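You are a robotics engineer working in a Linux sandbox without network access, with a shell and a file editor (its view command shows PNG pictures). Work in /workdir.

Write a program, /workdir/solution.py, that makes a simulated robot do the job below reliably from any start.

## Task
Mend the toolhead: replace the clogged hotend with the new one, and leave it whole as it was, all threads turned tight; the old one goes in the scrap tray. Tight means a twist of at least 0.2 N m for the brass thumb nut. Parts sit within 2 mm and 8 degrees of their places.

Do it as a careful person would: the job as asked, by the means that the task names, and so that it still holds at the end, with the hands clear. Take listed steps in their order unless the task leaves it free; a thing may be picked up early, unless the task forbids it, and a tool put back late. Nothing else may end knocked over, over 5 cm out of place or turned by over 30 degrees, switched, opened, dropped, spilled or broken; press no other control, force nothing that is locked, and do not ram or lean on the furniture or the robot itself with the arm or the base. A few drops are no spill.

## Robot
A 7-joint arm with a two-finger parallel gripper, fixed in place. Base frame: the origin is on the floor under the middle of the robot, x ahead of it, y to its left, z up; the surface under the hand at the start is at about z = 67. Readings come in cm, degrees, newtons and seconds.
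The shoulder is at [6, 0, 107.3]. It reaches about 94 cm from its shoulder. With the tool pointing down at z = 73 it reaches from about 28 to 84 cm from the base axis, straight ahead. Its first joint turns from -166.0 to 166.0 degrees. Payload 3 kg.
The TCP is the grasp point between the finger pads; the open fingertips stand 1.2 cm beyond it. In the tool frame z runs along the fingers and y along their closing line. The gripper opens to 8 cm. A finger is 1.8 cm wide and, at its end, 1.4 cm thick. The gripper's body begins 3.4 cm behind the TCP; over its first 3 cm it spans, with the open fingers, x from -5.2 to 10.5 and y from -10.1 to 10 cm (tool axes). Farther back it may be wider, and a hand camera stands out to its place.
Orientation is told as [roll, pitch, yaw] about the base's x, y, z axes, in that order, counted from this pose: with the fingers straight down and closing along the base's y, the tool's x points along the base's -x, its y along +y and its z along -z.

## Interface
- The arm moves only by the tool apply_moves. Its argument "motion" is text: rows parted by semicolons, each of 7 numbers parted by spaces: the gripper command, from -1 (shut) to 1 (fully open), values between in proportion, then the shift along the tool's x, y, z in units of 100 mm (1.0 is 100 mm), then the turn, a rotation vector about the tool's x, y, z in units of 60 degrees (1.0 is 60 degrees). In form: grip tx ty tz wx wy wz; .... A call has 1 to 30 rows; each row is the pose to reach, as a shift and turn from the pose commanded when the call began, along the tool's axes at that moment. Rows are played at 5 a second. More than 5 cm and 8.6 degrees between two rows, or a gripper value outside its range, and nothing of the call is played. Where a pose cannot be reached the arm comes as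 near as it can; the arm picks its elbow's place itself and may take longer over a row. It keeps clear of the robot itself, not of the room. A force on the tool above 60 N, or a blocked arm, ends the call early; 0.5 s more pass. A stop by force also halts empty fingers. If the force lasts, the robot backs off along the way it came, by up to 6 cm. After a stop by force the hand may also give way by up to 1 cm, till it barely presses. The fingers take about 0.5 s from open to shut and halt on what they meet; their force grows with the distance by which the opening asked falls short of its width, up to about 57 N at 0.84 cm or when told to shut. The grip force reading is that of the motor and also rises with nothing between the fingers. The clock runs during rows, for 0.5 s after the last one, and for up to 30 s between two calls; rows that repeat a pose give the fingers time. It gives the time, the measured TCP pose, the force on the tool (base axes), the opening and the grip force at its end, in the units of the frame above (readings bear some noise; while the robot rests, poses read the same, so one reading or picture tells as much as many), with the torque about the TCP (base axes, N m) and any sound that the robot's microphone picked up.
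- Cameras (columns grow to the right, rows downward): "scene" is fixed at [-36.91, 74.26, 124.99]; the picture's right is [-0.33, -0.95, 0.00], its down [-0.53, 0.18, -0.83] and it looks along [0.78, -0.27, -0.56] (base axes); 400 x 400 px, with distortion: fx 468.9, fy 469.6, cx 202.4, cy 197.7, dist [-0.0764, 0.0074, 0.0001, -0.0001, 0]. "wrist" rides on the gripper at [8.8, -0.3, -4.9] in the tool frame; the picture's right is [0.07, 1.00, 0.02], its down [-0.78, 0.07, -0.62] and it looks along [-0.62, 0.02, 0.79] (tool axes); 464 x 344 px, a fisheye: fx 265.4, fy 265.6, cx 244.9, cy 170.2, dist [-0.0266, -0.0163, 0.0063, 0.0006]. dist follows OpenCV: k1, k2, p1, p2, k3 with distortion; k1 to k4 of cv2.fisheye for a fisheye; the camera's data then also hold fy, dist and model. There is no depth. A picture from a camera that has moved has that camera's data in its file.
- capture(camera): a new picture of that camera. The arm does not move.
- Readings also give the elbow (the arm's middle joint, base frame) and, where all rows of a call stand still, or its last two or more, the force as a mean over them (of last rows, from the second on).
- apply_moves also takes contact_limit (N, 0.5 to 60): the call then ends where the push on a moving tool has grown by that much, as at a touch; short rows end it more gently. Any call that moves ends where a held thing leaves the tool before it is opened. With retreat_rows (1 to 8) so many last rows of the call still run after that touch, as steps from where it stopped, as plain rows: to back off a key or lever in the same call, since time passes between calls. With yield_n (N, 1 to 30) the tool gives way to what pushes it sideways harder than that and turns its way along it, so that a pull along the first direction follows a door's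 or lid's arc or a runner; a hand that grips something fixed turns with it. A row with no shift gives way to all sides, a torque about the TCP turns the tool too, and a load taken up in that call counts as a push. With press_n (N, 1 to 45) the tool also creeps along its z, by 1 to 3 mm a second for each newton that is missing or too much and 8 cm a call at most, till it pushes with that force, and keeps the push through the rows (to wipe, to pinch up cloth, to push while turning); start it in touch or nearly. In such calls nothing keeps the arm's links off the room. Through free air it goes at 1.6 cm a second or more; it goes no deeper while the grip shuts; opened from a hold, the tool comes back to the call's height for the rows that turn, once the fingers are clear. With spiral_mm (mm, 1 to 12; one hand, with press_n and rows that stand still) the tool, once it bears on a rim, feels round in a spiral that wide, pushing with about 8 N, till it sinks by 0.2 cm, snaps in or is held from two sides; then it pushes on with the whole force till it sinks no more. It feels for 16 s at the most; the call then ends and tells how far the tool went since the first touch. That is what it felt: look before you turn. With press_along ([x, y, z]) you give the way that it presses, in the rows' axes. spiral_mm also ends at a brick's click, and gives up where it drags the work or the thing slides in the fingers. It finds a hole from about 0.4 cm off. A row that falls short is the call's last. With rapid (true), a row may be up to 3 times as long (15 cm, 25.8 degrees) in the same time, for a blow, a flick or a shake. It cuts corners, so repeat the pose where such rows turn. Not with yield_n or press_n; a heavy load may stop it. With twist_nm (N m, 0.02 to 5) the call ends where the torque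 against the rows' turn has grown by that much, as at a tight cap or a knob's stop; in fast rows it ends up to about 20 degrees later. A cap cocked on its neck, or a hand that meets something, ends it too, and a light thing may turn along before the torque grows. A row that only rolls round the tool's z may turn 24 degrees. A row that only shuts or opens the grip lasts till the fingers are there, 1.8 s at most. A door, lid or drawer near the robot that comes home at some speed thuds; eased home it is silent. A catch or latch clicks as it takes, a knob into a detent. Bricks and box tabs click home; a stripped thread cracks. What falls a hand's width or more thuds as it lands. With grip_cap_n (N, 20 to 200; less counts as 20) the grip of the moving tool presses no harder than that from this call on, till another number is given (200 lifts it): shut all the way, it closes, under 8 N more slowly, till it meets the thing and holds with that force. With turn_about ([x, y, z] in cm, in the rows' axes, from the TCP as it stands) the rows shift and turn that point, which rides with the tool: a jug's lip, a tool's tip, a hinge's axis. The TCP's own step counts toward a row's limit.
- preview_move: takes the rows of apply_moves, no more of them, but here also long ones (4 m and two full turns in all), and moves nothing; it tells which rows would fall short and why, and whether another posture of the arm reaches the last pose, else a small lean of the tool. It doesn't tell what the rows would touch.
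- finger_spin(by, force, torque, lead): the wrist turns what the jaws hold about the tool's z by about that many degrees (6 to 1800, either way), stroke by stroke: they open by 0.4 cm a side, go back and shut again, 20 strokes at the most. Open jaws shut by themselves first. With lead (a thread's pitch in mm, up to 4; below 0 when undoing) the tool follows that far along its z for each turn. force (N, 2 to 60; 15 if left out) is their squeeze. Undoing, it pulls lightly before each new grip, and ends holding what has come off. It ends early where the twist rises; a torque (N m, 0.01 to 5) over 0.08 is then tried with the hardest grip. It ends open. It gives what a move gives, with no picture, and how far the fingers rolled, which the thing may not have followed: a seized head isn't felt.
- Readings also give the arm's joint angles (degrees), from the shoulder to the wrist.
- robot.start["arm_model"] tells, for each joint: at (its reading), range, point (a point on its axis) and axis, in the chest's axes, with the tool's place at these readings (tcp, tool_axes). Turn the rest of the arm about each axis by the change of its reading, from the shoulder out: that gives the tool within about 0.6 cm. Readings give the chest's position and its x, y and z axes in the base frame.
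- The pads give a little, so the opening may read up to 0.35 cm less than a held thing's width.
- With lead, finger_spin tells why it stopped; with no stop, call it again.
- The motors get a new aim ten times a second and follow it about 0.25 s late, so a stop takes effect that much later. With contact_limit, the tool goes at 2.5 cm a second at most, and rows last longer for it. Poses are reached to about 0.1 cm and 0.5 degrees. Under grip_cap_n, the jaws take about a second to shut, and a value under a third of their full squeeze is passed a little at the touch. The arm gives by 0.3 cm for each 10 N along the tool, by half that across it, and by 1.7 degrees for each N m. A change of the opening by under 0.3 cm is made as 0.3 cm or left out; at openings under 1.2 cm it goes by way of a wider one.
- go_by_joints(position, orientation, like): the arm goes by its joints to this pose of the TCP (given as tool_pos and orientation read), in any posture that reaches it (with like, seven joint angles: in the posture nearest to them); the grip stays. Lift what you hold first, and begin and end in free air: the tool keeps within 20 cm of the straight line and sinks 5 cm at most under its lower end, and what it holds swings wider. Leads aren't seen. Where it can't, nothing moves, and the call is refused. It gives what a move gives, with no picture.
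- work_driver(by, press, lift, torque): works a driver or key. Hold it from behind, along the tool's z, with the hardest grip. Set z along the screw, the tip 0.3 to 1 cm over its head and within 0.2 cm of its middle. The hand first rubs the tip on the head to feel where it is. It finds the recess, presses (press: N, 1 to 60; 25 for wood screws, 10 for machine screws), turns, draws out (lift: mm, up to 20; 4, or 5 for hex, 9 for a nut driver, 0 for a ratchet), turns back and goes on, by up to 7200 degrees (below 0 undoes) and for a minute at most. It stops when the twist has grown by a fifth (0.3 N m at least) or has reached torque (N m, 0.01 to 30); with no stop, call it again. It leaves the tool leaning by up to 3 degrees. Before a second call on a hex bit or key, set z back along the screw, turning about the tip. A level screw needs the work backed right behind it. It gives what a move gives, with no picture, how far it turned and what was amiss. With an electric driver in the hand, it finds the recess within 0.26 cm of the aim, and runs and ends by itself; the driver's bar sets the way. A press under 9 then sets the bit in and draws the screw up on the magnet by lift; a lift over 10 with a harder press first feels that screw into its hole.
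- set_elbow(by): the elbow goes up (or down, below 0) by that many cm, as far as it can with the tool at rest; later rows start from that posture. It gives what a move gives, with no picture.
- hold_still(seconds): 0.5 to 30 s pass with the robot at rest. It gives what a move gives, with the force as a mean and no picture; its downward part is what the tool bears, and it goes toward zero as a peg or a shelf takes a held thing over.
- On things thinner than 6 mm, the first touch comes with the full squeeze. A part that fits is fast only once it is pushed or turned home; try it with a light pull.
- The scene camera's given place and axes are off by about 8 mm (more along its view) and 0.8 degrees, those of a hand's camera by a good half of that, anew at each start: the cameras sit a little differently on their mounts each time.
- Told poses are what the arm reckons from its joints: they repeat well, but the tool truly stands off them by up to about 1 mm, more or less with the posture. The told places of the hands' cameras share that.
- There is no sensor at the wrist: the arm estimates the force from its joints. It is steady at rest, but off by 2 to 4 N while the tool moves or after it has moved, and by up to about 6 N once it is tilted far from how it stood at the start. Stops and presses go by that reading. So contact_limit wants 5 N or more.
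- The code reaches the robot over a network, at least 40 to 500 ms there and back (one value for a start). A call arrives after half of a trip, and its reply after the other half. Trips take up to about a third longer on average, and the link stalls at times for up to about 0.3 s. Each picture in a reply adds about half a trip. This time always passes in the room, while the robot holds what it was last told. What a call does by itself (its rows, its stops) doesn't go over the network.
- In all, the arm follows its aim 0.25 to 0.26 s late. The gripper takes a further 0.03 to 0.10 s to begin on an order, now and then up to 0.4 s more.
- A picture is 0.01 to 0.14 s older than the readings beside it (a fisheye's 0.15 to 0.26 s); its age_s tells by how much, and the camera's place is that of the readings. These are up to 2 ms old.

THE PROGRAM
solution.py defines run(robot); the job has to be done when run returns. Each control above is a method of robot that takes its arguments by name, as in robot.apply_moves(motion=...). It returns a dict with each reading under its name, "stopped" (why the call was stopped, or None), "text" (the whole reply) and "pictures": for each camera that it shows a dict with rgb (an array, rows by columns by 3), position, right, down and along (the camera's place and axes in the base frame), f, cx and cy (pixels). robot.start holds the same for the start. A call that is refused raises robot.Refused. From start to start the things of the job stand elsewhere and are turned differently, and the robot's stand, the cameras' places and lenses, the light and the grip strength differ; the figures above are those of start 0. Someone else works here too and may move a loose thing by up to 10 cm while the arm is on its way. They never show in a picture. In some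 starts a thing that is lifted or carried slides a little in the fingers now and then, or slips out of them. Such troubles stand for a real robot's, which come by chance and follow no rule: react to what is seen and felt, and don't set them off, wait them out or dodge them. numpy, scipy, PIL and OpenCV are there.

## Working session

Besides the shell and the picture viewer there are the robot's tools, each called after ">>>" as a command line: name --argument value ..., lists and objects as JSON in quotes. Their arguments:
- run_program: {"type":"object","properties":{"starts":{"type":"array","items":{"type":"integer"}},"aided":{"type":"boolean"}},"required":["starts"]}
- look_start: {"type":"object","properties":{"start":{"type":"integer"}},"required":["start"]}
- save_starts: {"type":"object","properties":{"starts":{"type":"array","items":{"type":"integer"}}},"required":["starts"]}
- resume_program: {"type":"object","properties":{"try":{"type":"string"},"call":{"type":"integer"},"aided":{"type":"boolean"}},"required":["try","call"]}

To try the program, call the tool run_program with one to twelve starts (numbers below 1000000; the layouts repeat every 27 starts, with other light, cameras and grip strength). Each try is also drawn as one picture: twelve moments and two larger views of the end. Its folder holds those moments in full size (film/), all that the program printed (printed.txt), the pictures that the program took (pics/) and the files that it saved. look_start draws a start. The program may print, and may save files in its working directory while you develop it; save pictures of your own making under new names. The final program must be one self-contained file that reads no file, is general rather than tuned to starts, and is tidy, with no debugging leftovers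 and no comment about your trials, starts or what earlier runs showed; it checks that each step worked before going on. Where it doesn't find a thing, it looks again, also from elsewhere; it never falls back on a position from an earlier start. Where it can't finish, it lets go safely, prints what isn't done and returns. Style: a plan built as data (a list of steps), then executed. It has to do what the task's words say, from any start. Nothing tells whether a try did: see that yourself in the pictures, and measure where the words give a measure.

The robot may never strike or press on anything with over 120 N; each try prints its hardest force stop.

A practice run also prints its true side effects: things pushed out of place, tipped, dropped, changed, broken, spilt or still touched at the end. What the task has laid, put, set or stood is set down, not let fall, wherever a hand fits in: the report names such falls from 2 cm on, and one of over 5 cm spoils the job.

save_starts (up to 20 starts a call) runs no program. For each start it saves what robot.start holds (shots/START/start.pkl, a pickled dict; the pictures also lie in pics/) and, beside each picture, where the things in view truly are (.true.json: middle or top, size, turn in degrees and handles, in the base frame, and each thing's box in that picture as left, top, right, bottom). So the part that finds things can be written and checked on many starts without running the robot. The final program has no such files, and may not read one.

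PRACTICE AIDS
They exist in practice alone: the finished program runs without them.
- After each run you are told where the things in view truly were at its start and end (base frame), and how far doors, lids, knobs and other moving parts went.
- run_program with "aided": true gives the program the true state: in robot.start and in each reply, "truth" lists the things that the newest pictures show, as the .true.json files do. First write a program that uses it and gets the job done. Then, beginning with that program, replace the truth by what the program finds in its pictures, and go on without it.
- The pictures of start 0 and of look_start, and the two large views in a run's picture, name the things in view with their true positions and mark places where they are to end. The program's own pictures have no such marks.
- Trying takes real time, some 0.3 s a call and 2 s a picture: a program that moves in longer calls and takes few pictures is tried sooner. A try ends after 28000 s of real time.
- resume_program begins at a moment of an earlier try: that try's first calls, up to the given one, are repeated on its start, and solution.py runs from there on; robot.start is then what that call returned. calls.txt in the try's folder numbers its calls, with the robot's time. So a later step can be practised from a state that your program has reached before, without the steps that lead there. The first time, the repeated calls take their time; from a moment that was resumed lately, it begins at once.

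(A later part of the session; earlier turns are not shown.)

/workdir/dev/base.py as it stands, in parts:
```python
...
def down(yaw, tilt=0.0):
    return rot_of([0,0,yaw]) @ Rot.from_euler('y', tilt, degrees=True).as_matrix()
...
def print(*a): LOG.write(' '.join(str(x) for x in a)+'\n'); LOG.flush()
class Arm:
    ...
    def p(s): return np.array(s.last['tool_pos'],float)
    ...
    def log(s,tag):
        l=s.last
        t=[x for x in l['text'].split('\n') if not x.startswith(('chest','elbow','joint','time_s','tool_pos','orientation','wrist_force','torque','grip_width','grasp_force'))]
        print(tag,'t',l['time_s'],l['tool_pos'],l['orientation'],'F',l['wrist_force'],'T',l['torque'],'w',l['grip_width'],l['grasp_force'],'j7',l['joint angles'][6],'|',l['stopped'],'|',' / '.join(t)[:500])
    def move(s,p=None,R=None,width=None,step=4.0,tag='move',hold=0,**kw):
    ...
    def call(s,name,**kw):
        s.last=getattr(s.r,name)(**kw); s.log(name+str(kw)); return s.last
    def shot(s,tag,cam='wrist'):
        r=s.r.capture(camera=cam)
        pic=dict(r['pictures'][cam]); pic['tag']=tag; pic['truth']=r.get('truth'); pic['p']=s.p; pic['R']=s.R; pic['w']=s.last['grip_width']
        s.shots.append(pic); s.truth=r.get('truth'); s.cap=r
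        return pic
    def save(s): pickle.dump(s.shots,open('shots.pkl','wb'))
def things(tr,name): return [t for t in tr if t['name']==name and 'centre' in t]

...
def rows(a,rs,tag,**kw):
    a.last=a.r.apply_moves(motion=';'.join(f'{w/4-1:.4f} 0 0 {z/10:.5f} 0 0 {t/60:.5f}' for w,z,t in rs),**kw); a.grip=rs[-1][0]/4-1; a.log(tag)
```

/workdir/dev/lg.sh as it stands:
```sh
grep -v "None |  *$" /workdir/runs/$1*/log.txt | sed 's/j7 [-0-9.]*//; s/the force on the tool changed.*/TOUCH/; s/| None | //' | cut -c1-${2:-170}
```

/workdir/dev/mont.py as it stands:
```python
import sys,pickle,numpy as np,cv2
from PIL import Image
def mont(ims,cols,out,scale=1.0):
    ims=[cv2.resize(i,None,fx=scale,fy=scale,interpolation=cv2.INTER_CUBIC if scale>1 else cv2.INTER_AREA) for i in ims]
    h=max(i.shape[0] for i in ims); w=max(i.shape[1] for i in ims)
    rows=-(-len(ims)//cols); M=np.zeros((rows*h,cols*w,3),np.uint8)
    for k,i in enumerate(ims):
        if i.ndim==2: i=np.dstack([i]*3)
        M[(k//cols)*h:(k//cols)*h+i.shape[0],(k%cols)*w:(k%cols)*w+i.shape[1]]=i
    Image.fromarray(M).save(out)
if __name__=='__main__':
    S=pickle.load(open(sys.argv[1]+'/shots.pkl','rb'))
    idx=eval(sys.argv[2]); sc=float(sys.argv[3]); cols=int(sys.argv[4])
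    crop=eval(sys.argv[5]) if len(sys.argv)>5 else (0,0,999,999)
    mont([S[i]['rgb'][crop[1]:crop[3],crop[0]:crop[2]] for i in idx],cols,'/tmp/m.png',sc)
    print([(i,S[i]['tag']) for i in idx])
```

```bash
cd /workdir; python3 dev/mont.py runs/014_start0 "[0,1,4]" 1.1 3; head -3 runs/014_start0/log.txt | cut -c1-200; tail -6 runs/013_start0/log.txt | cut -c1-130; sed -n '205,226p' runs/014_start0/calls.txt | tr '\n' ';'
```

```text
[(0, 's'), (1, 'stop'), (4, 'end')]
    s []
turn0 t 512.4 [31.51, 51.78, 73.69] [0.1, -0.1, -64.9] F [1.4, 0.9, -0.7] T [-0.03, 0.32, 0.0] w 1.8 0.0 j7 112.6 | None | 
move t 513.4 [31.46, 51.81, 73.68] [0.1, -0.1, -64.8] F [1.2, 0.6, -0.4] T [0.08, 0.26, 0.11] w 2.9 0.0 j7 112.5 | None | mean force: [1.06, 0.53, -0.34]
move t 505.1 [31.23, 52.05, 74.57] [-0.4, 0.3, 149.9] F [2.6, 2.5, -2.8] T [-0.12, 0.29, -0.09] w 2.06 17.3 j7 -57.3 | None | 
move t 505.9 [31.14, 51.97, 74.04] [-0.4, 0.3, 149.8] F [1.4, 1.4, -3.5] T [-0.04, 0.16, 0.03] w 2.06 17.4 j7 -56.9 | None | 
move t 506.7 [31.26, 51.96, 73.99] [0.2, -0.1, 150.3] F [0.6, 0.3, -2.2] T [-0.08, 0.13, -0.06] w 2.06 17.4 j7 -58.2 | None | 
    over []
move t 508.9 [31.25, 52.06, 73.48] [0.1, -0.1, 150.3] F [0.7, -0.3, -1.0] T [0.04, -0.02, 0.04] w 2.06 17.2 j7 -57.9 | stopped in 
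    on []
205 489.7 s apply_moves;206 490.5 s apply_moves;207 491.3 s apply_moves;208 491.4 s capture;209 493.2 s apply_moves;210 493.2 s capture;211 494.1 s apply_moves;212 494.9 s apply_moves;213 495.0 s capture;214 496.2 s apply_moves;215 497.0 s apply_moves;216 498.4 s apply_moves;217 499.2 s apply_moves;218 500.2 s apply_moves;219 501.2 s apply_moves;220 504.6 s apply_moves;221 505.4 s apply_moves;222 506.2 s apply_moves;223 506.2 s capture;224 508.9 s apply_moves;225 509.0 s capture;226 512.4 s apply_moves;
```

View /tmp/m.png

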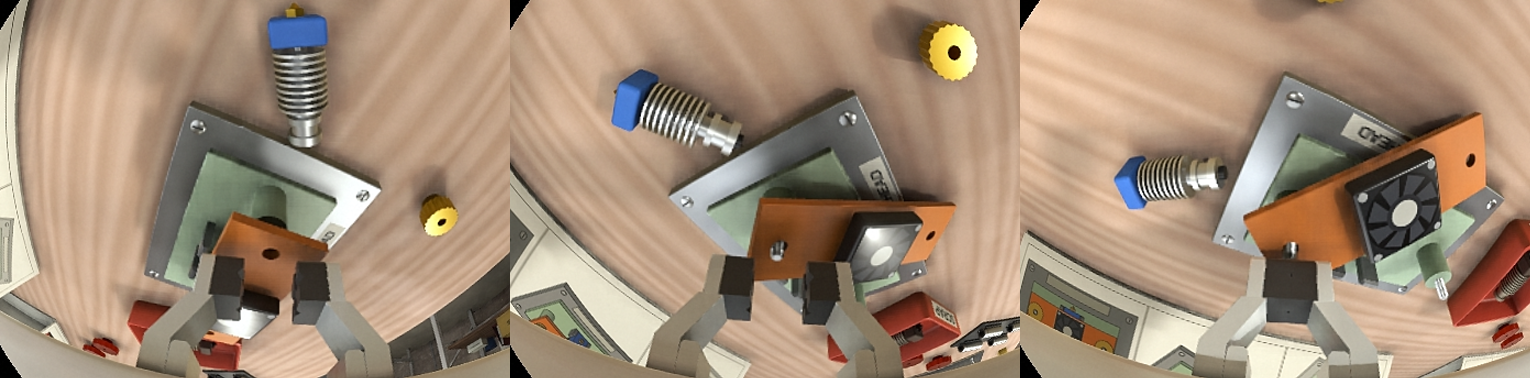

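```bash
cd /workdir && cat dev/base.py > solution.py; cat >> solution.py <<'E'
def run(robot):
    a=Arm(robot)
    tr=robot.start['truth']
    sh=things(tr,'fan shroud')[0]; c=np.array(sh['centre']); yaw=sh['yaw']+90
    ez=np.array([0,0,1.])
    nut=things(tr,'brass thumb nut')[1]; n=np.array(nut['centre']); D=nut['size'][0]; z0=sh['foot_top_z'][1]+1.37
    Z=lambda q,z: np.array([q[0],q[1],z])
    def T(tag):
        a.shot(tag); print('   ',tag,[(t['centre'],t['yaw'],t['tilt'],t['foot_top_z']) for t in things(a.truth,'brass thumb nut') if np.hypot(*(np.array(t['centre'])-n)[:2])<3])
    def back(to,w,z=z0):
        d=(to-a.last['orientation'][2]); 
        y=(a.last['orientation'][2]-yaw+180)%360-180+yaw; d=to-y
        m=max(1,int(np.ceil(abs(d)/23.9)))
        rows(a,[(w,0,0)]+[(w,0,-d*i/m) for i in range(1,m+1)],'back'); a.move(Z(n,z),down(to))
    try:
        a.move(Z(n,z0+8),down(yaw),width=D+1.2); a.move(Z(n,z0+2),down(yaw-80)); a.move(Z(n,z0),contact_limit=8); a.move(Z(n,z0),down(yaw-80)); T('b')
        for k in range(20):
            w=0 if k==0 else D-0.45
            rows(a,[(w,0,0)]+[(w,-0.08*i*24/360,-23.9*i) for i in range(1,10)]+[(w,-0.3,-215.1)]*3,'undo%d'%k)
            if k in(0,4,8): T('u')
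            if a.last['tool_pos'][2]>z0+0.2 and k>3:
                if not a.move(a.p+ez*1.0,contact_limit=7,step=0.2,tag='lift')['stopped']: T('off'); break
            back(yaw-80,D+0.7)
        a.move(Z(n,z0+0.7));a.move(Z(n,z0+0.7)); a.move(Z(n,z0-0.5),contact_limit=6,step=0.1,tag='on'); T('on')
        nstop=0
        for k in range(18):
            w=D-0.45
            rows(a,[(w,0,0)]+[(w,0.08*i*24/360+(0.1 if k==0 else 0),23.9*i) for i in range(1,10)],'turn%d'%k,twist_nm=0.25)
            if a.last['stopped']: a.call('hold_still',seconds=0.5); T('stop'); nstop+=1
            elif k in (0,1): T('t')
            back(yaw+135,D+0.7)
            if nstop>=2: break
        back(yaw+60,D+0.7)
        a.move(width=0,hold=2,tag='hard')
        for k in range(8):
            rows(a,[(0,0,1.5)]*2,'step')
        T('steps')
        back(yaw+60,D+0.7)
        for tq in (0.3,0.6,1.5):
            a.call('finger_spin',by=90,force=20,torque=tq,lead=0.8); T('fs')
    finally: a.save()
E
```

```text
(no output)
```

>>> run_program --starts '[0,13]' --aided true

```text
start 0: the program ran to its end; ended at 227 s after 107 calls; force stops 0; side effects: the hand isn't clear of ph nut1; picture: runs/015_start0/film.png
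truly, at the start (base frame, cm): new hotend middle [43.4, 47.6, 68.0], turned 121.0 degrees; fan shroud middle [28.4, 55.4, 71.0], turned -51.0 degrees; brass thumb nut middle [25.7, 58.7, 71.6], turned -51.0 degrees; brass thumb nut middle [31.2, 52.0, 71.6], turned -38.0 degrees; clogged hotend middle [28.4, 55.3, 69.2], turned -51.0 degrees; scrap tray top [18.1, 67.2, 67.4], turned -33.0 degrees; scrap tray middle [18.1, 67.2, 68.4], turned -33.0 degrees
truly, at the end (base frame, cm): new hotend middle [43.4, 47.6, 68.0], turned 121.0 degrees; fan shroud middle [28.4, 55.4, 71.0], turned -51.0 degrees; brass thumb nut middle [25.7, 58.7, 71.6], turned -51.0 degrees; brass thumb nut middle [31.2, 52.0, 71.6], turned -42.0 degrees; clogged hotend middle [28.4, 55.3, 69.2], turned -51.0 degrees; scrap tray top [18.1, 67.2, 67.4], turned -33.0 degrees; scrap tray middle [18.1, 67.2, 68.4], turned -33.0 degrees; toolhead leaflet middle [50.5, 68.0, 80.1], turned -54.0 degrees; levelling wheel middle [11.5, 76.5, 67.9], turned -19.0 degrees; linear bearing middle [0.9, 70.8, 68.1], turned -6.0 degrees; levelling wheel middle [15.5, 85.7, 67.9], turned -97.0 degrees; linear bearing middle [1.4, 75.0, 68.1], turned -6.0 degrees; bearing rest middle [-2.5, 73.3, 67.4], turned -6.0 degrees; levelling wheel middle [3.4, 80.8, 67.9], turned -27.0 degrees

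start 13: the program ran to its end; ended at 157 s after 76 calls; force stops 0; side effects: the hand isn't clear of ph shroud; picture: runs/015_start13/film.png
truly, at the start (base frame, cm): new hotend middle [33.2, 47.4, 74.4], turned 66.0 degrees; fan shroud middle [22.7, 56.2, 78.1], turned -48.0 degrees; brass thumb nut middle [19.1, 60.1, 78.8], turned -48.0 degrees; brass thumb nut middle [26.3, 52.2, 78.8], turned 28.0 degrees; clogged hotend middle [22.6, 56.1, 75.9], turned -48.0 degrees; scrap tray top [14.7, 68.4, 73.6], turned -51.0 degrees; scrap tray middle [14.7, 68.4, 74.6], turned -51.0 degrees; toolhead leaflet middle [42.6, 77.9, 86.7], turned -43.0 degrees; linear bearing middle [-3.0, 71.3, 74.3], turned -64.0 degrees; linear bearing middle [-7.6, 69.1, 74.3], turned -64.0 degrees; levelling wheel middle [5.1, 81.5, 74.1], turned 8.0 degrees
truly, at the end (base frame, cm): new hotend middle [33.2, 47.4, 74.4], turned 66.0 degrees; fan shroud middle [22.7, 56.1, 78.1], turned -48.0 degrees; brass thumb nut middle [19.1, 60.1, 78.8], turned -48.0 degrees; brass thumb nut middle [26.3, 52.2, 79.1], turned 40.0 degrees; clogged hotend middle [22.6, 56.1, 75.9], turned -48.0 degrees; scrap tray top [14.7, 68.4, 73.6], turned -51.0 degrees; scrap tray middle [14.7, 68.4, 74.6], turned -51.0 degrees; toolhead leaflet middle [42.6, 77.9, 86.7], turned -43.0 degrees; linear bearing middle [-3.0, 71.3, 74.3], turned -64.0 degrees; levelling wheel middle [5.1, 81.5, 74.1], turned 8.0 degrees; levelling wheel middle [11.8, 86.2, 74.1], turned -76.0 degrees; linear bearing middle [-7.6, 69.1, 74.3], turned -64.0 degrees; bearing rest middle [-7.0, 73.7, 73.6], turned -64.0 degrees; linear bearing middle [-6.5, 78.4, 74.3], turned -64.0 degrees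; linear bearing middle [-11.1, 76.2, 74.3], turned -64.0 degrees
```

```bash
cd /workdir; for r in $(ls runs | tail -2); do echo $r; grep -v "^move\|^back" runs/$r/log.txt | sed 's/j7 [-0-9.]*//; s/; the commanded pose.*//; s/ t [0-9.]* \[[-0-9.]*, [-0-9.]*,/ z/; s/| None | //; s/F \[[-0-9.]*, [-0-9.]*,/Fz/; s/T \[[-0-9.]*, [-0-9.]*,/Tz/; s/\] \[[-0-9.]*, [-0-9.]*,/ yaw/' | cut -c1-260; done
```

```text
015_start0
    b [([31.2, 52.0, 71.6], -38.0, 0, [70.8, 72.5])]
undo0 z 73.16 yaw 174.3] Fz -6.7] Tz 0.02] w 2.04 57.4  mean force: [0.11, 5.52, -6.89]
    u [([31.2, 52.0, 71.7], 178.0, 0, [70.9, 72.5])]
undo1 z 73.14 yaw 174.9] Fz -4.5] Tz -0.01] w 2.06 19.3  mean force: [0.73, 7.89, -4.32]
undo2 z 73.12 yaw 174.7] Fz -6.4] Tz 0.02] w 2.06 16.7  mean force: [0.98, 0.61, -6.17]
undo3 z 73.15 yaw 174.4] Fz -6.0] Tz 0.04] w 2.06 21.8  mean force: [1.05, 6.18, -6.04]
undo4 z 73.19 yaw 174.4] Fz -7.4] Tz 0.08] w 2.06 17.2  mean force: [3.87, 5.33, -7.22]
    u [([31.2, 52.0, 71.9], -50.0, 0, [71.1, 72.7])]
undo5 z 73.2 yaw 174.3] Fz -4.4] Tz 0.13] w 2.06 21.9  mean force: [1.57, 6.29, -4.62]
undo6 z 73.07 yaw 174.4] Fz -9.8] Tz 0.18] w 2.06 21.6  mean force: [2.94, 6.18, -8.99]
undo7 z 73.16 yaw 174.8] Fz -7.8] Tz 0.03] w 2.06 22.2  mean force: [4.56, 3.16, -7.66]
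undo8 z 73.17 yaw 174.7] Fz -4.5] Tz 0.04] w 2.06 21.6  mean force: [2.97, 5.88, -4.66]
    u [([31.2, 52.0, 72.1], 70.0, 0, [71.3, 72.9])]
undo9 z 73.29 yaw 174.9] Fz -0.9] Tz -0.02] w 2.06 21.9  mean force: [2.1, 1.89, -1.29]
lift z 74.32 yaw 174.7] Fz -0.8] Tz -0.01] w 2.06 21.8  
    off [([31.2, 51.9, 73.3], -82.0, 3, [72.4, 74.2])]
on z 73.24 yaw 174.7] Fz -0.3] Tz 0.01] w 2.06 22.2  | stopped in row 7: the force on the tool changed by as much as was asked
    on [([31.2, 52.0, 72.1], -82.0, 0, [71.3, 73.0])]
turn0 z 73.17 yaw -40.8] Fz 0.2] Tz -0.07] w 2.06 22.1  
    t [([31.2, 52.0, 72.1], 64.0, 0, [71.3, 72.9])]
turn1 z 73.07 yaw -41.4] Fz -1.6] Tz 0.11] w 2.06 21.8  
    t [([31.2, 52.0, 72.0], -147.0, 0, [71.2, 72.9])]
turn2 z 73.09 yaw -41.8] Fz 0.1] Tz -0.02] w 2.06 21.8  
turn3 z 73.04 yaw -41.5] Fz -1.8] Tz 0.0] w 2.06 21.7  
turn4 z 73.06 yaw -41.6] Fz -1.0] Tz -0.07] w 2.06 21.8  
turn5 z 73.04 yaw -41.4] Fz 0.5] Tz 0.09] w 2.06 21.9  
turn6 z 73.01 yaw -42.0] Fz -0.3] Tz -0.07] w 2.06 18.0  
turn7 z 73.05 yaw -41.4] Fz -0.7] Tz 0.17] w 2.06 21.8  
turn8 z 73.0 yaw -41.7] Fz -0.4] Tz -0.11] w 2.06 17.8  
turn9 z 72.98 yaw -41.8] Fz -1.3] Tz -0.01] w 2.06 21.7  
turn10 z 73.05 yaw -41.9] Fz -0.9] Tz -0.03] w 2.06 21.3  
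turn11 z 73.0 yaw 17.5] Fz 0.0] Tz -0.05] w 2.06 21.5  | stopped in row 8: the torque grew by the amount asked
hold_still{'seconds': 0.5} z 73.0 yaw 17.7] Fz 0.3] Tz -0.1] w 2.06 22.2  mean force: [-0.94, 1.2, 0.34]
    stop [([31.2, 52.0, 71.6], -28.0, 0, [70.7, 72.4])]
turn12 z 73.06 yaw 129.2] Fz 1.7] Tz 0.14] w 2.04 22.7  | stopped in row 4: the torque grew by the amount asked
hold_still{'seconds': 0.5} z 73.06 yaw 129.1] Fz 1.1] Tz 0.13] w 2.04 22.2  mean force: [2.91, -0.93, 0.9]
    stop [([31.2, 52.0, 71.6], -32.0, 0, [70.7, 72.4])]
hard z 73.08 yaw 99.6] Fz -0.2] Tz -0.01] w 1.99 56.8  mean force: [0.56, 1.39, -0.16]
step z 73.08 yaw 98.4] Fz 0.4] Tz 0.12] w 1.99 56.8  
step z 73.08 yaw 96.8] Fz -0.8] Tz -0.02] w 1.99 56.5  
step z 73.07 yaw 95.3] Fz -0.6] Tz 0.09] w 1.99 56.9  
step z 73.07 yaw 93.9] Fz 0.6] Tz 0.28] w 1.99 56.7  
step z 73.07 yaw 92.2] Fz 1.0] Tz 0.27] w 1.99 56.9  
step z 73.07 yaw 91.1] Fz 0.3] Tz 0.07] w 1.99 57.1  
step z 73.08 yaw 89.5] Fz 0.4] Tz 0.17] w 1.99 57.2  
step z 73.08 yaw 87.9] Fz 0.0] Tz 0.22] w 1.99 56.9  
    steps [([31.2, 52.0, 71.6], -42.0, 0, [70.7, 72.4])]
finger_spin{'by': 90, 'force': 20, 'torque': 0.3, 'lead': 0.8} z 73.08 yaw 8.8] Fz -1.1] Tz -0.04] w 3.26 0.1  mean force: [-0.59, 1.68, -1.02] / fingers rolled: 90.0 / strokes: 2
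    fs [([31.2, 52.0, 71.6], -42.0, 0, [70.7, 72.4])]
finger_spin{'by': 90, 'force': 20, 'torque': 0.6, 'lead': 0.8} z 73.07 yaw -21.4] Fz -1.6] Tz -0.13] w 3.26 0.1  mean force: [0.15, 2.16, -1.47] / fingers rolled: 90.0 / strokes: 2
    fs [([31.2, 52.0, 71.6], -42.0, 0, [70.7, 72.4])]
finger_spin{'by': 90, 'force': 20, 'torque': 1.5, 'lead': 0.8} z 73.11 yaw -51.3] Fz 0.7] Tz -0.04] w 3.26 0.1  mean force: [2.26, -0.32, 0.6] / fingers rolled: 90.0 / strokes: 2
    fs [([31.2, 52.0, 71.6], -42.0, 0, [70.7, 72.4])]
015_start13
    b [([26.3, 52.2, 78.8], 28.0, 0, [77.8, 79.9])]
undo0 z 80.4 yaw 177.3] Fz -8.4] Tz 0.12] w 2.55 47.3  mean force: [4.42, 2.14, -8.25]
    u [([26.3, 52.2, 78.9], -116.0, 0, [77.9, 79.9])]
undo1 z 80.42 yaw 177.8] Fz -4.3] Tz 0.02] w 2.55 22.4  mean force: [3.74, 0.7, -4.37]
undo2 z 80.45 yaw 177.5] Fz -8.1] Tz -0.16] w 2.55 18.6  mean force: [4.6, 0.89, -7.79]
undo3 z 80.35 yaw 177.9] Fz -4.7] Tz 0.17] w 2.59 22.6  mean force: [3.94, -0.26, -5.4]
undo4 z 80.49 yaw 177.8] Fz -5.8] Tz -0.06] w 2.62 22.8  mean force: [4.95, 2.24, -5.78]
    u [([26.3, 52.2, 79.2], 24.0, 0, [78.1, 80.2])]
undo5 z 80.34 yaw 177.1] Fz -7.2] Tz -0.11] w 2.62 23.0  mean force: [1.31, 2.09, -5.88]
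undo6 z 80.46 yaw 178.0] Fz -5.5] Tz 0.17] w 2.59 23.4  mean force: [4.03, -0.38, -5.41]
undo7 z 80.4 yaw 177.4] Fz -5.8] Tz -0.06] w 2.55 19.3  mean force: [0.49, 0.43, -5.51]
undo8 z 80.64 yaw 177.8] Fz -0.6] Tz -0.13] w 2.59 22.9  mean force: [-0.63, -0.97, -0.88]
    u [([26.3, 52.2, 79.7], 166.0, 0, [78.6, 80.7])]
lift z 81.62 yaw 177.8] Fz -1.7] Tz -0.13] w 2.59 23.4  
    off [([26.3, 52.2, 80.7], 166.0, 0, [79.6, 81.7])]
on z 80.37 yaw 177.8] Fz 0.0] Tz 0.01] w 2.59 23.1  | stopped in row 9: the force on the tool changed by as much as was asked
    on [([26.3, 52.2, 79.4], 166.0, 0, [78.4, 80.4])]
turn0 z 80.32 yaw -37.5] Fz 3.2] Tz 0.09] w 2.59 22.9  
    t [([26.3, 52.2, 79.3], -50.0, 0, [78.3, 80.3])]
turn1 z 80.46 yaw 137.3] Fz -0.2] Tz -0.08] w 2.55 19.1  | stopped in row 4: the torque grew by the amount asked
hold_still{'seconds': 0.5} z 80.46 yaw 137.3] Fz -1.1] Tz -0.08] w 2.55 19.0  mean force: [0.07, -0.36, -0.98]
    stop [([26.3, 52.2, 79.3], -89.0, 0, [78.3, 80.3])]
turn2 z 80.36 yaw -38.7] Fz -1.0] Tz 0.13] w 2.62 22.8  
turn3 z 80.37 yaw 81.8] Fz 0.6] Tz -0.13] w 2.62 23.2  | stopped in row 6: the torque grew by the amount asked
hold_still{'seconds': 0.5} z 80.37 yaw 81.8] Fz 0.6] Tz -0.14] w 2.62 23.3  mean force: [1.1, -0.97, 0.65]
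    stop [([26.3, 52.2, 79.2], -38.0, 0, [78.2, 80.2])]
hard z 80.33 yaw 102.2] Fz 1.0] Tz 0.06] w 2.55 47.1  mean force: [2.97, 1.16, 1.02]
step z 80.33 yaw 101.0] Fz -0.4] Tz 0.08] w 2.55 47.4  
step z 80.33 yaw 99.2] Fz 0.2] Tz 0.08] w 2.55 47.1  
step z 80.33 yaw 98.0] Fz 0.0] Tz 0.05] w 2.55 46.7  
step z 80.33 yaw 96.5] Fz 0.6] Tz 0.04] w 2.55 46.8  
step z 80.33 yaw 94.7] Fz 0.4] Tz -0.02] w 2.55 47.0  
step z 80.33 yaw 93.2] Fz 0.3] Tz 0.06] w 2.55 46.8  
step z 80.33 yaw 91.9] Fz -0.1] Tz 0.11] w 2.55 46.8  
step z 80.33 yaw 90.2] Fz 0.3] Tz -0.02] w 2.55 47.3  
    steps [([26.3, 52.2, 79.2], -50.0, 0, [78.2, 80.2])]
finger_spin{'by': 90, 'force': 20, 'torque': 0.3, 'lead': 0.8} z 80.37 yaw 11.9] Fz -1.2] Tz 0.12] w 4.13 0.1  mean force: [1.58, -0.77, -1.21] / fingers rolled: 90.0 / strokes: 2
    fs [([26.3, 52.2, 79.2], -140.0, 0, [78.2, 80.2])]
finger_spin{'by': 90, 'force': 20, 'torque': 0.6, 'lead': 0.8} z 80.36 yaw -18.4] Fz -0.8] Tz 0.06] w 4.13 0.0  mean force: [1.33, 0.41, -0.83] / fingers rolled: 90.0 / strokes: 2
    fs [([26.3, 52.2, 79.2], 130.0, 0, [78.1, 80.2])]
finger_spin{'by': 90, 'force': 20, 'torque': 1.5, 'lead': 0.8} z 80.3 yaw -48.5] Fz 0.4] Tz -0.1] w 4.13 0.0  mean force: [0.25, 0.44, 0.28] / fingers rolled: 90.0 / strokes: 2
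    fs [([26.3, 52.2, 79.1], 40.0, 0, [78.1, 80.1])]
```

```bash
cd /workdir && cat dev/base.py > solution.py; cat >> solution.py <<'E'
def run(robot):
    a=Arm(robot)
    tr=robot.start['truth']
    sh=things(tr,'fan shroud')[0]; c=np.array(sh['centre']); yaw=sh['yaw']+90
    ez=np.array([0,0,1.])
    Z=lambda q,z: np.array([q[0],q[1],z])
    for nut,deep in zip(things(tr,'brass thumb nut'),(0,0.55)):
        n=np.array(nut['centre']); D=nut['size'][0]; z0=sh['foot_top_z'][1]+1.37-deep
        def ny(): return [t['yaw'] for t in things(a.last['truth'],'brass thumb nut') if np.hypot(*(np.array(t['centre'])-n)[:2])<3]
        def tz(k=3):
            v=[]
            for i in range(k): a.call('hold_still',seconds=0.5); v.append(a.last['torque'][2])
            return v
        a.move(Z(n,z0+8),down(yaw),width=D+1.2); a.shot('x'); a.move(Z(n,z0+2),down(yaw+85)); a.move(Z(n,z0),contact_limit=8); a.move(Z(n,z0),down(yaw+85))
        print('## deep',deep,'start',ny())
        rows(a,[(0,0,0)]+[(0,0,-8*i) for i in range(1,6)],'undo'); print('## loosened',ny(),a.last['grasp_force'])
        for k in range(9):
            v=[]
            for j in range(2):
                rows(a,[(0,0,0),(0,0,2.5),(0,0,5)],'step'); v.append(a.last['torque'][2])
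                if 'heard' in a.last['text']: print('## heard',a.last.get('heard'))
            y1=ny()
            if k in(3,5,8):
                l=tz(); rows(a,[(D+0.7,0,0)],'open'); u=tz()
                print('##',k,'yaw',a.last['orientation'][2],y1,ny(),v,l,u,round(np.mean(l)-np.mean(u),2))
            else: print('##',k,'yaw',a.last['orientation'][2],y1,v)
        a.move(Z(n,z0+4))
E
```

```text
(no output)
```

>>> run_program --starts '[0,13,5]' --aided true

```text
start 0: the program ran to its end; ended at 110 s after 92 calls; force stops 0; side effects: none; picture: runs/016_start0/film.png
truly, at the start (base frame, cm): new hotend middle [43.4, 47.6, 68.0], turned 121.0 degrees; fan shroud middle [28.4, 55.4, 71.0], turned -51.0 degrees; brass thumb nut middle [25.7, 58.7, 71.6], turned -51.0 degrees; brass thumb nut middle [31.2, 52.0, 71.6], turned -38.0 degrees; clogged hotend middle [28.4, 55.3, 69.2], turned -51.0 degrees; scrap tray top [18.1, 67.2, 67.4], turned -33.0 degrees; scrap tray middle [18.1, 67.2, 68.4], turned -33.0 degrees
truly, at the end (base frame, cm): new hotend middle [43.4, 47.6, 68.0], turned 121.0 degrees; fan shroud middle [28.4, 55.3, 71.0], turned -51.0 degrees; brass thumb nut middle [25.7, 58.7, 71.6], turned -74.0 degrees; brass thumb nut middle [31.2, 52.0, 71.6], turned -89.0 degrees; clogged hotend middle [28.4, 55.3, 69.2], turned -51.0 degrees; scrap tray top [18.1, 67.2, 67.4], turned -33.0 degrees; scrap tray middle [18.1, 67.2, 68.4], turned -33.0 degrees; toolhead leaflet middle [50.5, 68.0, 80.1], turned -54.0 degrees; levelling wheel middle [11.5, 76.5, 67.9], turned -19.0 degrees; linear bearing middle [0.9, 70.8, 68.1], turned -6.0 degrees; levelling wheel middle [15.5, 85.7, 67.9], turned -97.0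 degrees; linear bearing middle [1.4, 75.0, 68.1], turned -6.0 degrees; bearing rest middle [-2.5, 73.3, 67.4], turned -6.0 degrees; levelling wheel middle [3.4, 80.8, 67.9], turned -27.0 degrees; linear bearing middle [-6.4, 71.6, 68.1], turned -6.0 degrees; linear bearing middle [-5.9, 75.8, 68.1], turned -6.0 degrees

start 13: the program ran to its end; ended at 113 s after 92 calls; force stops 0; side effects: none; picture: runs/016_start13/film.png
truly, at the start (base frame, cm): new hotend middle [33.2, 47.4, 74.4], turned 66.0 degrees; fan shroud middle [22.7, 56.2, 78.1], turned -48.0 degrees; brass thumb nut middle [19.1, 60.1, 78.8], turned -48.0 degrees; brass thumb nut middle [26.3, 52.2, 78.8], turned 28.0 degrees; clogged hotend middle [22.6, 56.1, 75.9], turned -48.0 degrees; scrap tray top [14.7, 68.4, 73.6], turned -51.0 degrees; scrap tray middle [14.7, 68.4, 74.6], turned -51.0 degrees; toolhead leaflet middle [42.6, 77.9, 86.7], turned -43.0 degrees; linear bearing middle [-3.0, 71.3, 74.3], turned -64.0 degrees; linear bearing middle [-7.6, 69.1, 74.3], turned -64.0 degrees; levelling wheel middle [5.1, 81.5, 74.1], turned 8.0 degrees
truly, at the end (base frame, cm): new hotend middle [33.2, 47.4, 74.4], turned 66.0 degrees; fan shroud middle [22.7, 56.1, 78.1], turned -48.0 degrees; brass thumb nut middle [19.1, 60.1, 78.8], turned -79.0 degrees; brass thumb nut middle [26.3, 52.2, 78.8], turned -22.0 degrees; clogged hotend middle [22.6, 56.1, 75.9], turned -48.0 degrees; scrap tray top [14.7, 68.4, 73.6], turned -51.0 degrees; scrap tray middle [14.7, 68.4, 74.6], turned -51.0 degrees; toolhead leaflet middle [42.6, 77.9, 86.7], turned -43.0 degrees; linear bearing middle [-3.0, 71.3, 74.3], turned -64.0 degrees; levelling wheel middle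 [5.1, 81.5, 74.1], turned 8.0 degrees; levelling wheel middle [11.8, 86.2, 74.1], turned -76.0 degrees; linear bearing middle [-7.6, 69.1, 74.3], turned -64.0 degrees; bearing rest middle [-7.0, 73.7, 73.6], turned -64.0 degrees; linear bearing middle [-6.5, 78.4, 74.3], turned -64.0 degrees

start 5: the program ran to its end; ended at 127 s after 92 calls; force stops 0; side effects: none; picture: runs/016_start5/film.png
truly, at the start (base frame, cm): new hotend middle [25.3, 56.0, 68.7], turned 75.0 degrees; fan shroud middle [13.3, 61.6, 71.7], turned -44.0 degrees; brass thumb nut middle [10.1, 64.7, 72.3], turned -44.0 degrees; brass thumb nut middle [16.4, 58.5, 72.4], turned -149.0 degrees; clogged hotend middle [13.2, 61.6, 69.9], turned -44.0 degrees; scrap tray top [2.9, 71.7, 68.1], turned -62.0 degrees; red t-shirt middle [48.1, 30.0, 67.9], its own corners (two of the hem, then the upper outer ends) [[44.8, 6.9, 67.9], [25.0, 26.3, 68.0], [39.6, 51.5, 68.0], [69.8, 21.8, 68.0]], the middle of its top edge [59.8, 41.9, 67.9], 100% lying open
truly, at the end (base frame, cm): new hotend middle [25.3, 56.0, 68.7], turned 75.0 degrees; fan shroud middle [13.2, 61.6, 71.7], turned -45.0 degrees; brass thumb nut middle [10.1, 64.7, 72.3], turned -69.0 degrees; brass thumb nut middle [16.4, 58.5, 72.4], turned 158.0 degrees; clogged hotend middle [13.2, 61.6, 69.9], turned -44.0 degrees; scrap tray top [2.9, 71.7, 68.1], turned -62.0 degrees; scrap tray middle [2.9, 71.7, 69.1], turned -62.0 degrees; toolhead leaflet middle [38.8, 74.4, 79.1], turned -61.0 degrees; levelling wheel middle [-7.0, 78.4, 68.5], turned -2.0 degrees; levelling wheel middle [-1.2, 83.7, 68.5], turned 0.0 degrees; linear bearing middle [-14.9, 69.5, 68.8], turned -49.0 degrees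; linear bearing middle [-18.0, 66.9, 68.8], turned -49.0 degrees; bearing rest middle [-18.9, 71.0, 68.1], turned -49.0 degrees; linear bearing middle [-19.9, 75.2, 68.8], turned -49.0 degrees; levelling wheel middle [-11.5, 87.1, 68.5], turned -31.0 degrees; levelling wheel middle [-4.9, 93.2, 68.5], turned -24.0 degrees
```

```bash
cd /workdir; for r in $(ls runs | tail -3); do echo $r; grep "^##" runs/$r/log.txt ; done
```

```text
016_start0
## deep 0 start [-51.0]
## loosened [-10.0] 57.4
## 0 yaw 154.1 [-20.0] [-0.23, -0.07]
## 1 yaw 144.2 [-30.0] [-0.01, -0.18]
## 2 yaw 134.0 [-40.0] [-0.11, -0.04]
## 3 yaw 124.0 [-50.0] [-50.0] [0.02, -0.03] [-0.11, -0.15, -0.17] [0.08, 0.08, 0.06] -0.22
## 4 yaw 114.4 [-53.0] [0.17, -0.01]
## 5 yaw 104.1 [-60.0] [-60.0] [0.05, 0.19] [0.03, -0.19, 0.13] [-0.11, -0.12, -0.12] 0.11
## 6 yaw 94.9 [-68.0] [0.26, 0.43]
## 7 yaw 85.0 [-73.0] [0.33, 0.48]
## 8 yaw 74.3 [-74.0] [-74.0] [0.17, 0.16] [-0.06, -0.02, -0.28] [-0.06, -0.02, -0.05] -0.08
## deep 0.55 start [-38.0]
## loosened [2.0] 57.0
## 0 yaw 154.4 [-8.0] [0.01, -0.13]
## 1 yaw 144.2 [-18.0] [-0.01, 0.11]
## 2 yaw 134.3 [-28.0] [0.09, -0.16]
## 3 yaw 124.2 [-38.0] [-38.0] [0.16, -0.05] [-0.06, -0.06, -0.07] [0.02, 0.03, 0.03] -0.09
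## 4 yaw 114.3 [-49.0] [0.03, 0.06]
## 5 yaw 104.3 [-59.0] [-59.0] [-0.1, 0.09] [0.07, 0.09, 0.09] [-0.12, -0.14, -0.1] 0.2
## 6 yaw 94.2 [-69.0] [0.09, 0.07]
## 7 yaw 84.1 [-79.0] [0.0, -0.04]
## 8 yaw 74.2 [-89.0] [-89.0] [0.02, 0.09] [0.08, 0.11, 0.08] [-0.17, -0.15, -0.16] 0.25
016_start13
## deep 0 start [-48.0]
## loosened [-8.0] 46.6
## 0 yaw 157.1 [-18.0] [-0.15, 0.0]
## 1 yaw 147.1 [-28.0] [-0.11, 0.07]
## 2 yaw 137.2 [-38.0] [-0.04, 0.15]
## 3 yaw 126.9 [-48.0] [-48.0] [-0.03, 0.12] [0.17, -0.07, 0.06] [0.06, 0.06, 0.06] -0.01
## 4 yaw 117.6 [-57.0] [0.25, 0.07]
## 5 yaw 107.0 [-64.0] [-64.0] [0.05, 0.48] [0.12, 0.05, -0.06] [0.08, 0.06, 0.08] -0.04
## 6 yaw 98.0 [-67.0] [0.58, 0.67]
## 7 yaw 88.5 [-74.0] [0.58, 0.74]
## 8 yaw 77.3 [-79.0] [-79.0] [0.99, 0.66] [0.39, 0.3, 0.24] [-0.06, -0.06, -0.05] 0.37
## deep 0.55 start [28.0]
## loosened [68.0] 46.8
## 0 yaw 157.4 [58.0] [-0.03, 0.18]
## 1 yaw 147.4 [48.0] [-0.14, -0.06]
## 2 yaw 137.2 [38.0] [-0.13, 0.06]
## 3 yaw 127.3 [28.0] [28.0] [-0.1, 0.08] [0.06, 0.07, 0.08] [0.06, 0.07, 0.06] 0.01
## 4 yaw 117.4 [18.0] [0.2, -0.07]
## 5 yaw 107.1 [8.0] [8.0] [0.0, -0.01] [-0.01, 0.0, -0.01] [0.11, 0.1, 0.11] -0.11
## 6 yaw 97.0 [-2.0] [0.1, 0.03]
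## 7 yaw 87.3 [-12.0] [-0.04, 0.09]
## 8 yaw 77.2 [-22.0] [-22.0] [-0.06, -0.09] [-0.09, -0.09, -0.08] [0.07, 0.07, 0.08] -0.16
016_start5
## deep 0 start [-44.0]
## loosened [-4.0] 56.2
## 0 yaw 161.2 [-14.0] [-0.01, 0.01]
## 1 yaw 151.2 [-24.0] [0.0, 0.05]
## 2 yaw 141.2 [-34.0] [-0.01, 0.01]
## 3 yaw 131.3 [-44.0] [-44.0] [0.02, -0.06] [-0.09, -0.11, -0.1] [-0.12, -0.13, -0.11] 0.02
## 4 yaw 121.0 [-49.0] [0.21, -0.02]
## 5 yaw 111.0 [-54.0] [-54.0] [0.14, 0.09] [-0.01, -0.09, -0.09] [-0.15, -0.14, -0.14] 0.08
## 6 yaw 101.5 [-62.0] [0.24, 0.33]
## 7 yaw 92.0 [-68.0] [0.4, 0.43]
## 8 yaw 81.2 [-69.0] [-69.0] [0.47, 0.24] [0.25, 0.24, 0.15] [-0.06, -0.03, -0.04] 0.26
## deep 0.55 start [-149.0]
## loosened [-110.0] 56.1
## 0 yaw 161.5 [-120.0] [0.02, -0.01]
## 1 yaw 151.2 [-130.0] [-0.13, -0.02]
## 2 yaw 141.2 [-140.0] [0.03, 0.12]
## 3 yaw 130.9 [-151.0] [-151.0] [0.08, -0.07] [-0.07, -0.07, -0.06] [-0.12, -0.12, -0.13] 0.06
## 4 yaw 120.9 [-161.0] [0.09, 0.11]
## 5 yaw 110.8 [-172.0] [-172.0] [0.12, 0.08] [0.06, 0.08, 0.06] [0.0, 0.01, 0.03] 0.05
## 6 yaw 100.9 [178.0] [0.04, 0.12]
## 7 yaw 90.9 [168.0] [0.06, -0.01]
## 8 yaw 81.0 [158.0] [158.0] [0.05, 0.0] [0.01, 0.01, 0.03] [0.01, 0.0, 0.0] 0.01
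```

```bash
cd /workdir
cat dev/base.py > solution.py; cat >> solution.py <<'E'
def run(robot):
    a=Arm(robot)
    tr=robot.start['truth']
    sh=things(tr,'fan shroud')[0]; c=np.array(sh['centre']); yaw=sh['yaw']+90
    U=lambda y: np.array([np.cos(np.radians(y)),np.sin(np.radians(y)),0]); ez=np.array([0,0,1.])
    Z=lambda q,z: np.array([q[0],q[1],z])
    az=np.degrees(np.arctan2(c[1],c[0])); zs=a.p[2]+4
    try:
        for d in (25,-5,-30):
            a.move(Z(U(az+d)*48,zs),down(az+d),hold=1); a.shot('scan')
        a.move(c+ez*24+U(yaw)*2,down(yaw),hold=1); a.shot('over')
        a.move(c+ez*14+U(yaw)*0,down(yaw),hold=1); a.shot('cal')
        a.move(c+ez*5+U(yaw)*2,down(yaw),hold=1); a.shot('cal')
        for d in(-70,70):
            a.move(c+ez*6+U(yaw+d)*1,down(yaw+d),hold=1); a.shot('cal')
        a.move(c+ez*7,down(yaw,20),hold=1); a.shot('tilt')
        a.move(c+ez*8,down(yaw,-15),hold=1); a.shot('tilt')
        t=np.array([x for x in tr if x['name']=='scrap tray' and 'top' in x][0]['top'])
        a.move(Z(t,c[2]+9),down(yaw),hold=1); a.shot('tray')
        h=things(tr,'new hotend')[0]; hc=np.array(h['centre'])
        a.move(Z(hc,c[2]+5)+U(yaw)*1,down(yaw),hold=1); a.shot('new')
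        a.move(Z(hc,c[2]+5)+U(yaw+70)*2,down(yaw+70),hold=1); a.shot('new')
    finally: a.save()
    nut=things(tr,'brass thumb nut')[0]; deep=0.5
    n=np.array(nut['centre']); D=nut['size'][0]; z0=sh['foot_top_z'][1]+1.37-deep
    def ny(): return [t['yaw'] for t in things(a.last['truth'],'brass thumb nut') if np.hypot(*(np.array(t['centre'])-n)[:2])<3]
    a.move(Z(n,z0+4),down(yaw+120),width=D+1.2); a.shot('nut'); a.save(); a.move(Z(n,z0+2)); a.move(Z(n,z0),contact_limit=8); a.move(Z(n,z0),down(yaw+120))
    y0=ny(); v=[]
    for k in range(12):
        rows(a,[(0,0,0),(0,0,2.5),(0,0,5)],'step'); v.append(a.last['torque'][2])
        if 'heard' in a.last['text']: print('## heard',a.last.get('heard'),k)
    print('##',D,a.last['grasp_force'],y0,ny(),v)
    a.move(width=D+1); a.move(Z(n,z0+4))
E
```

```text
(no output)
```

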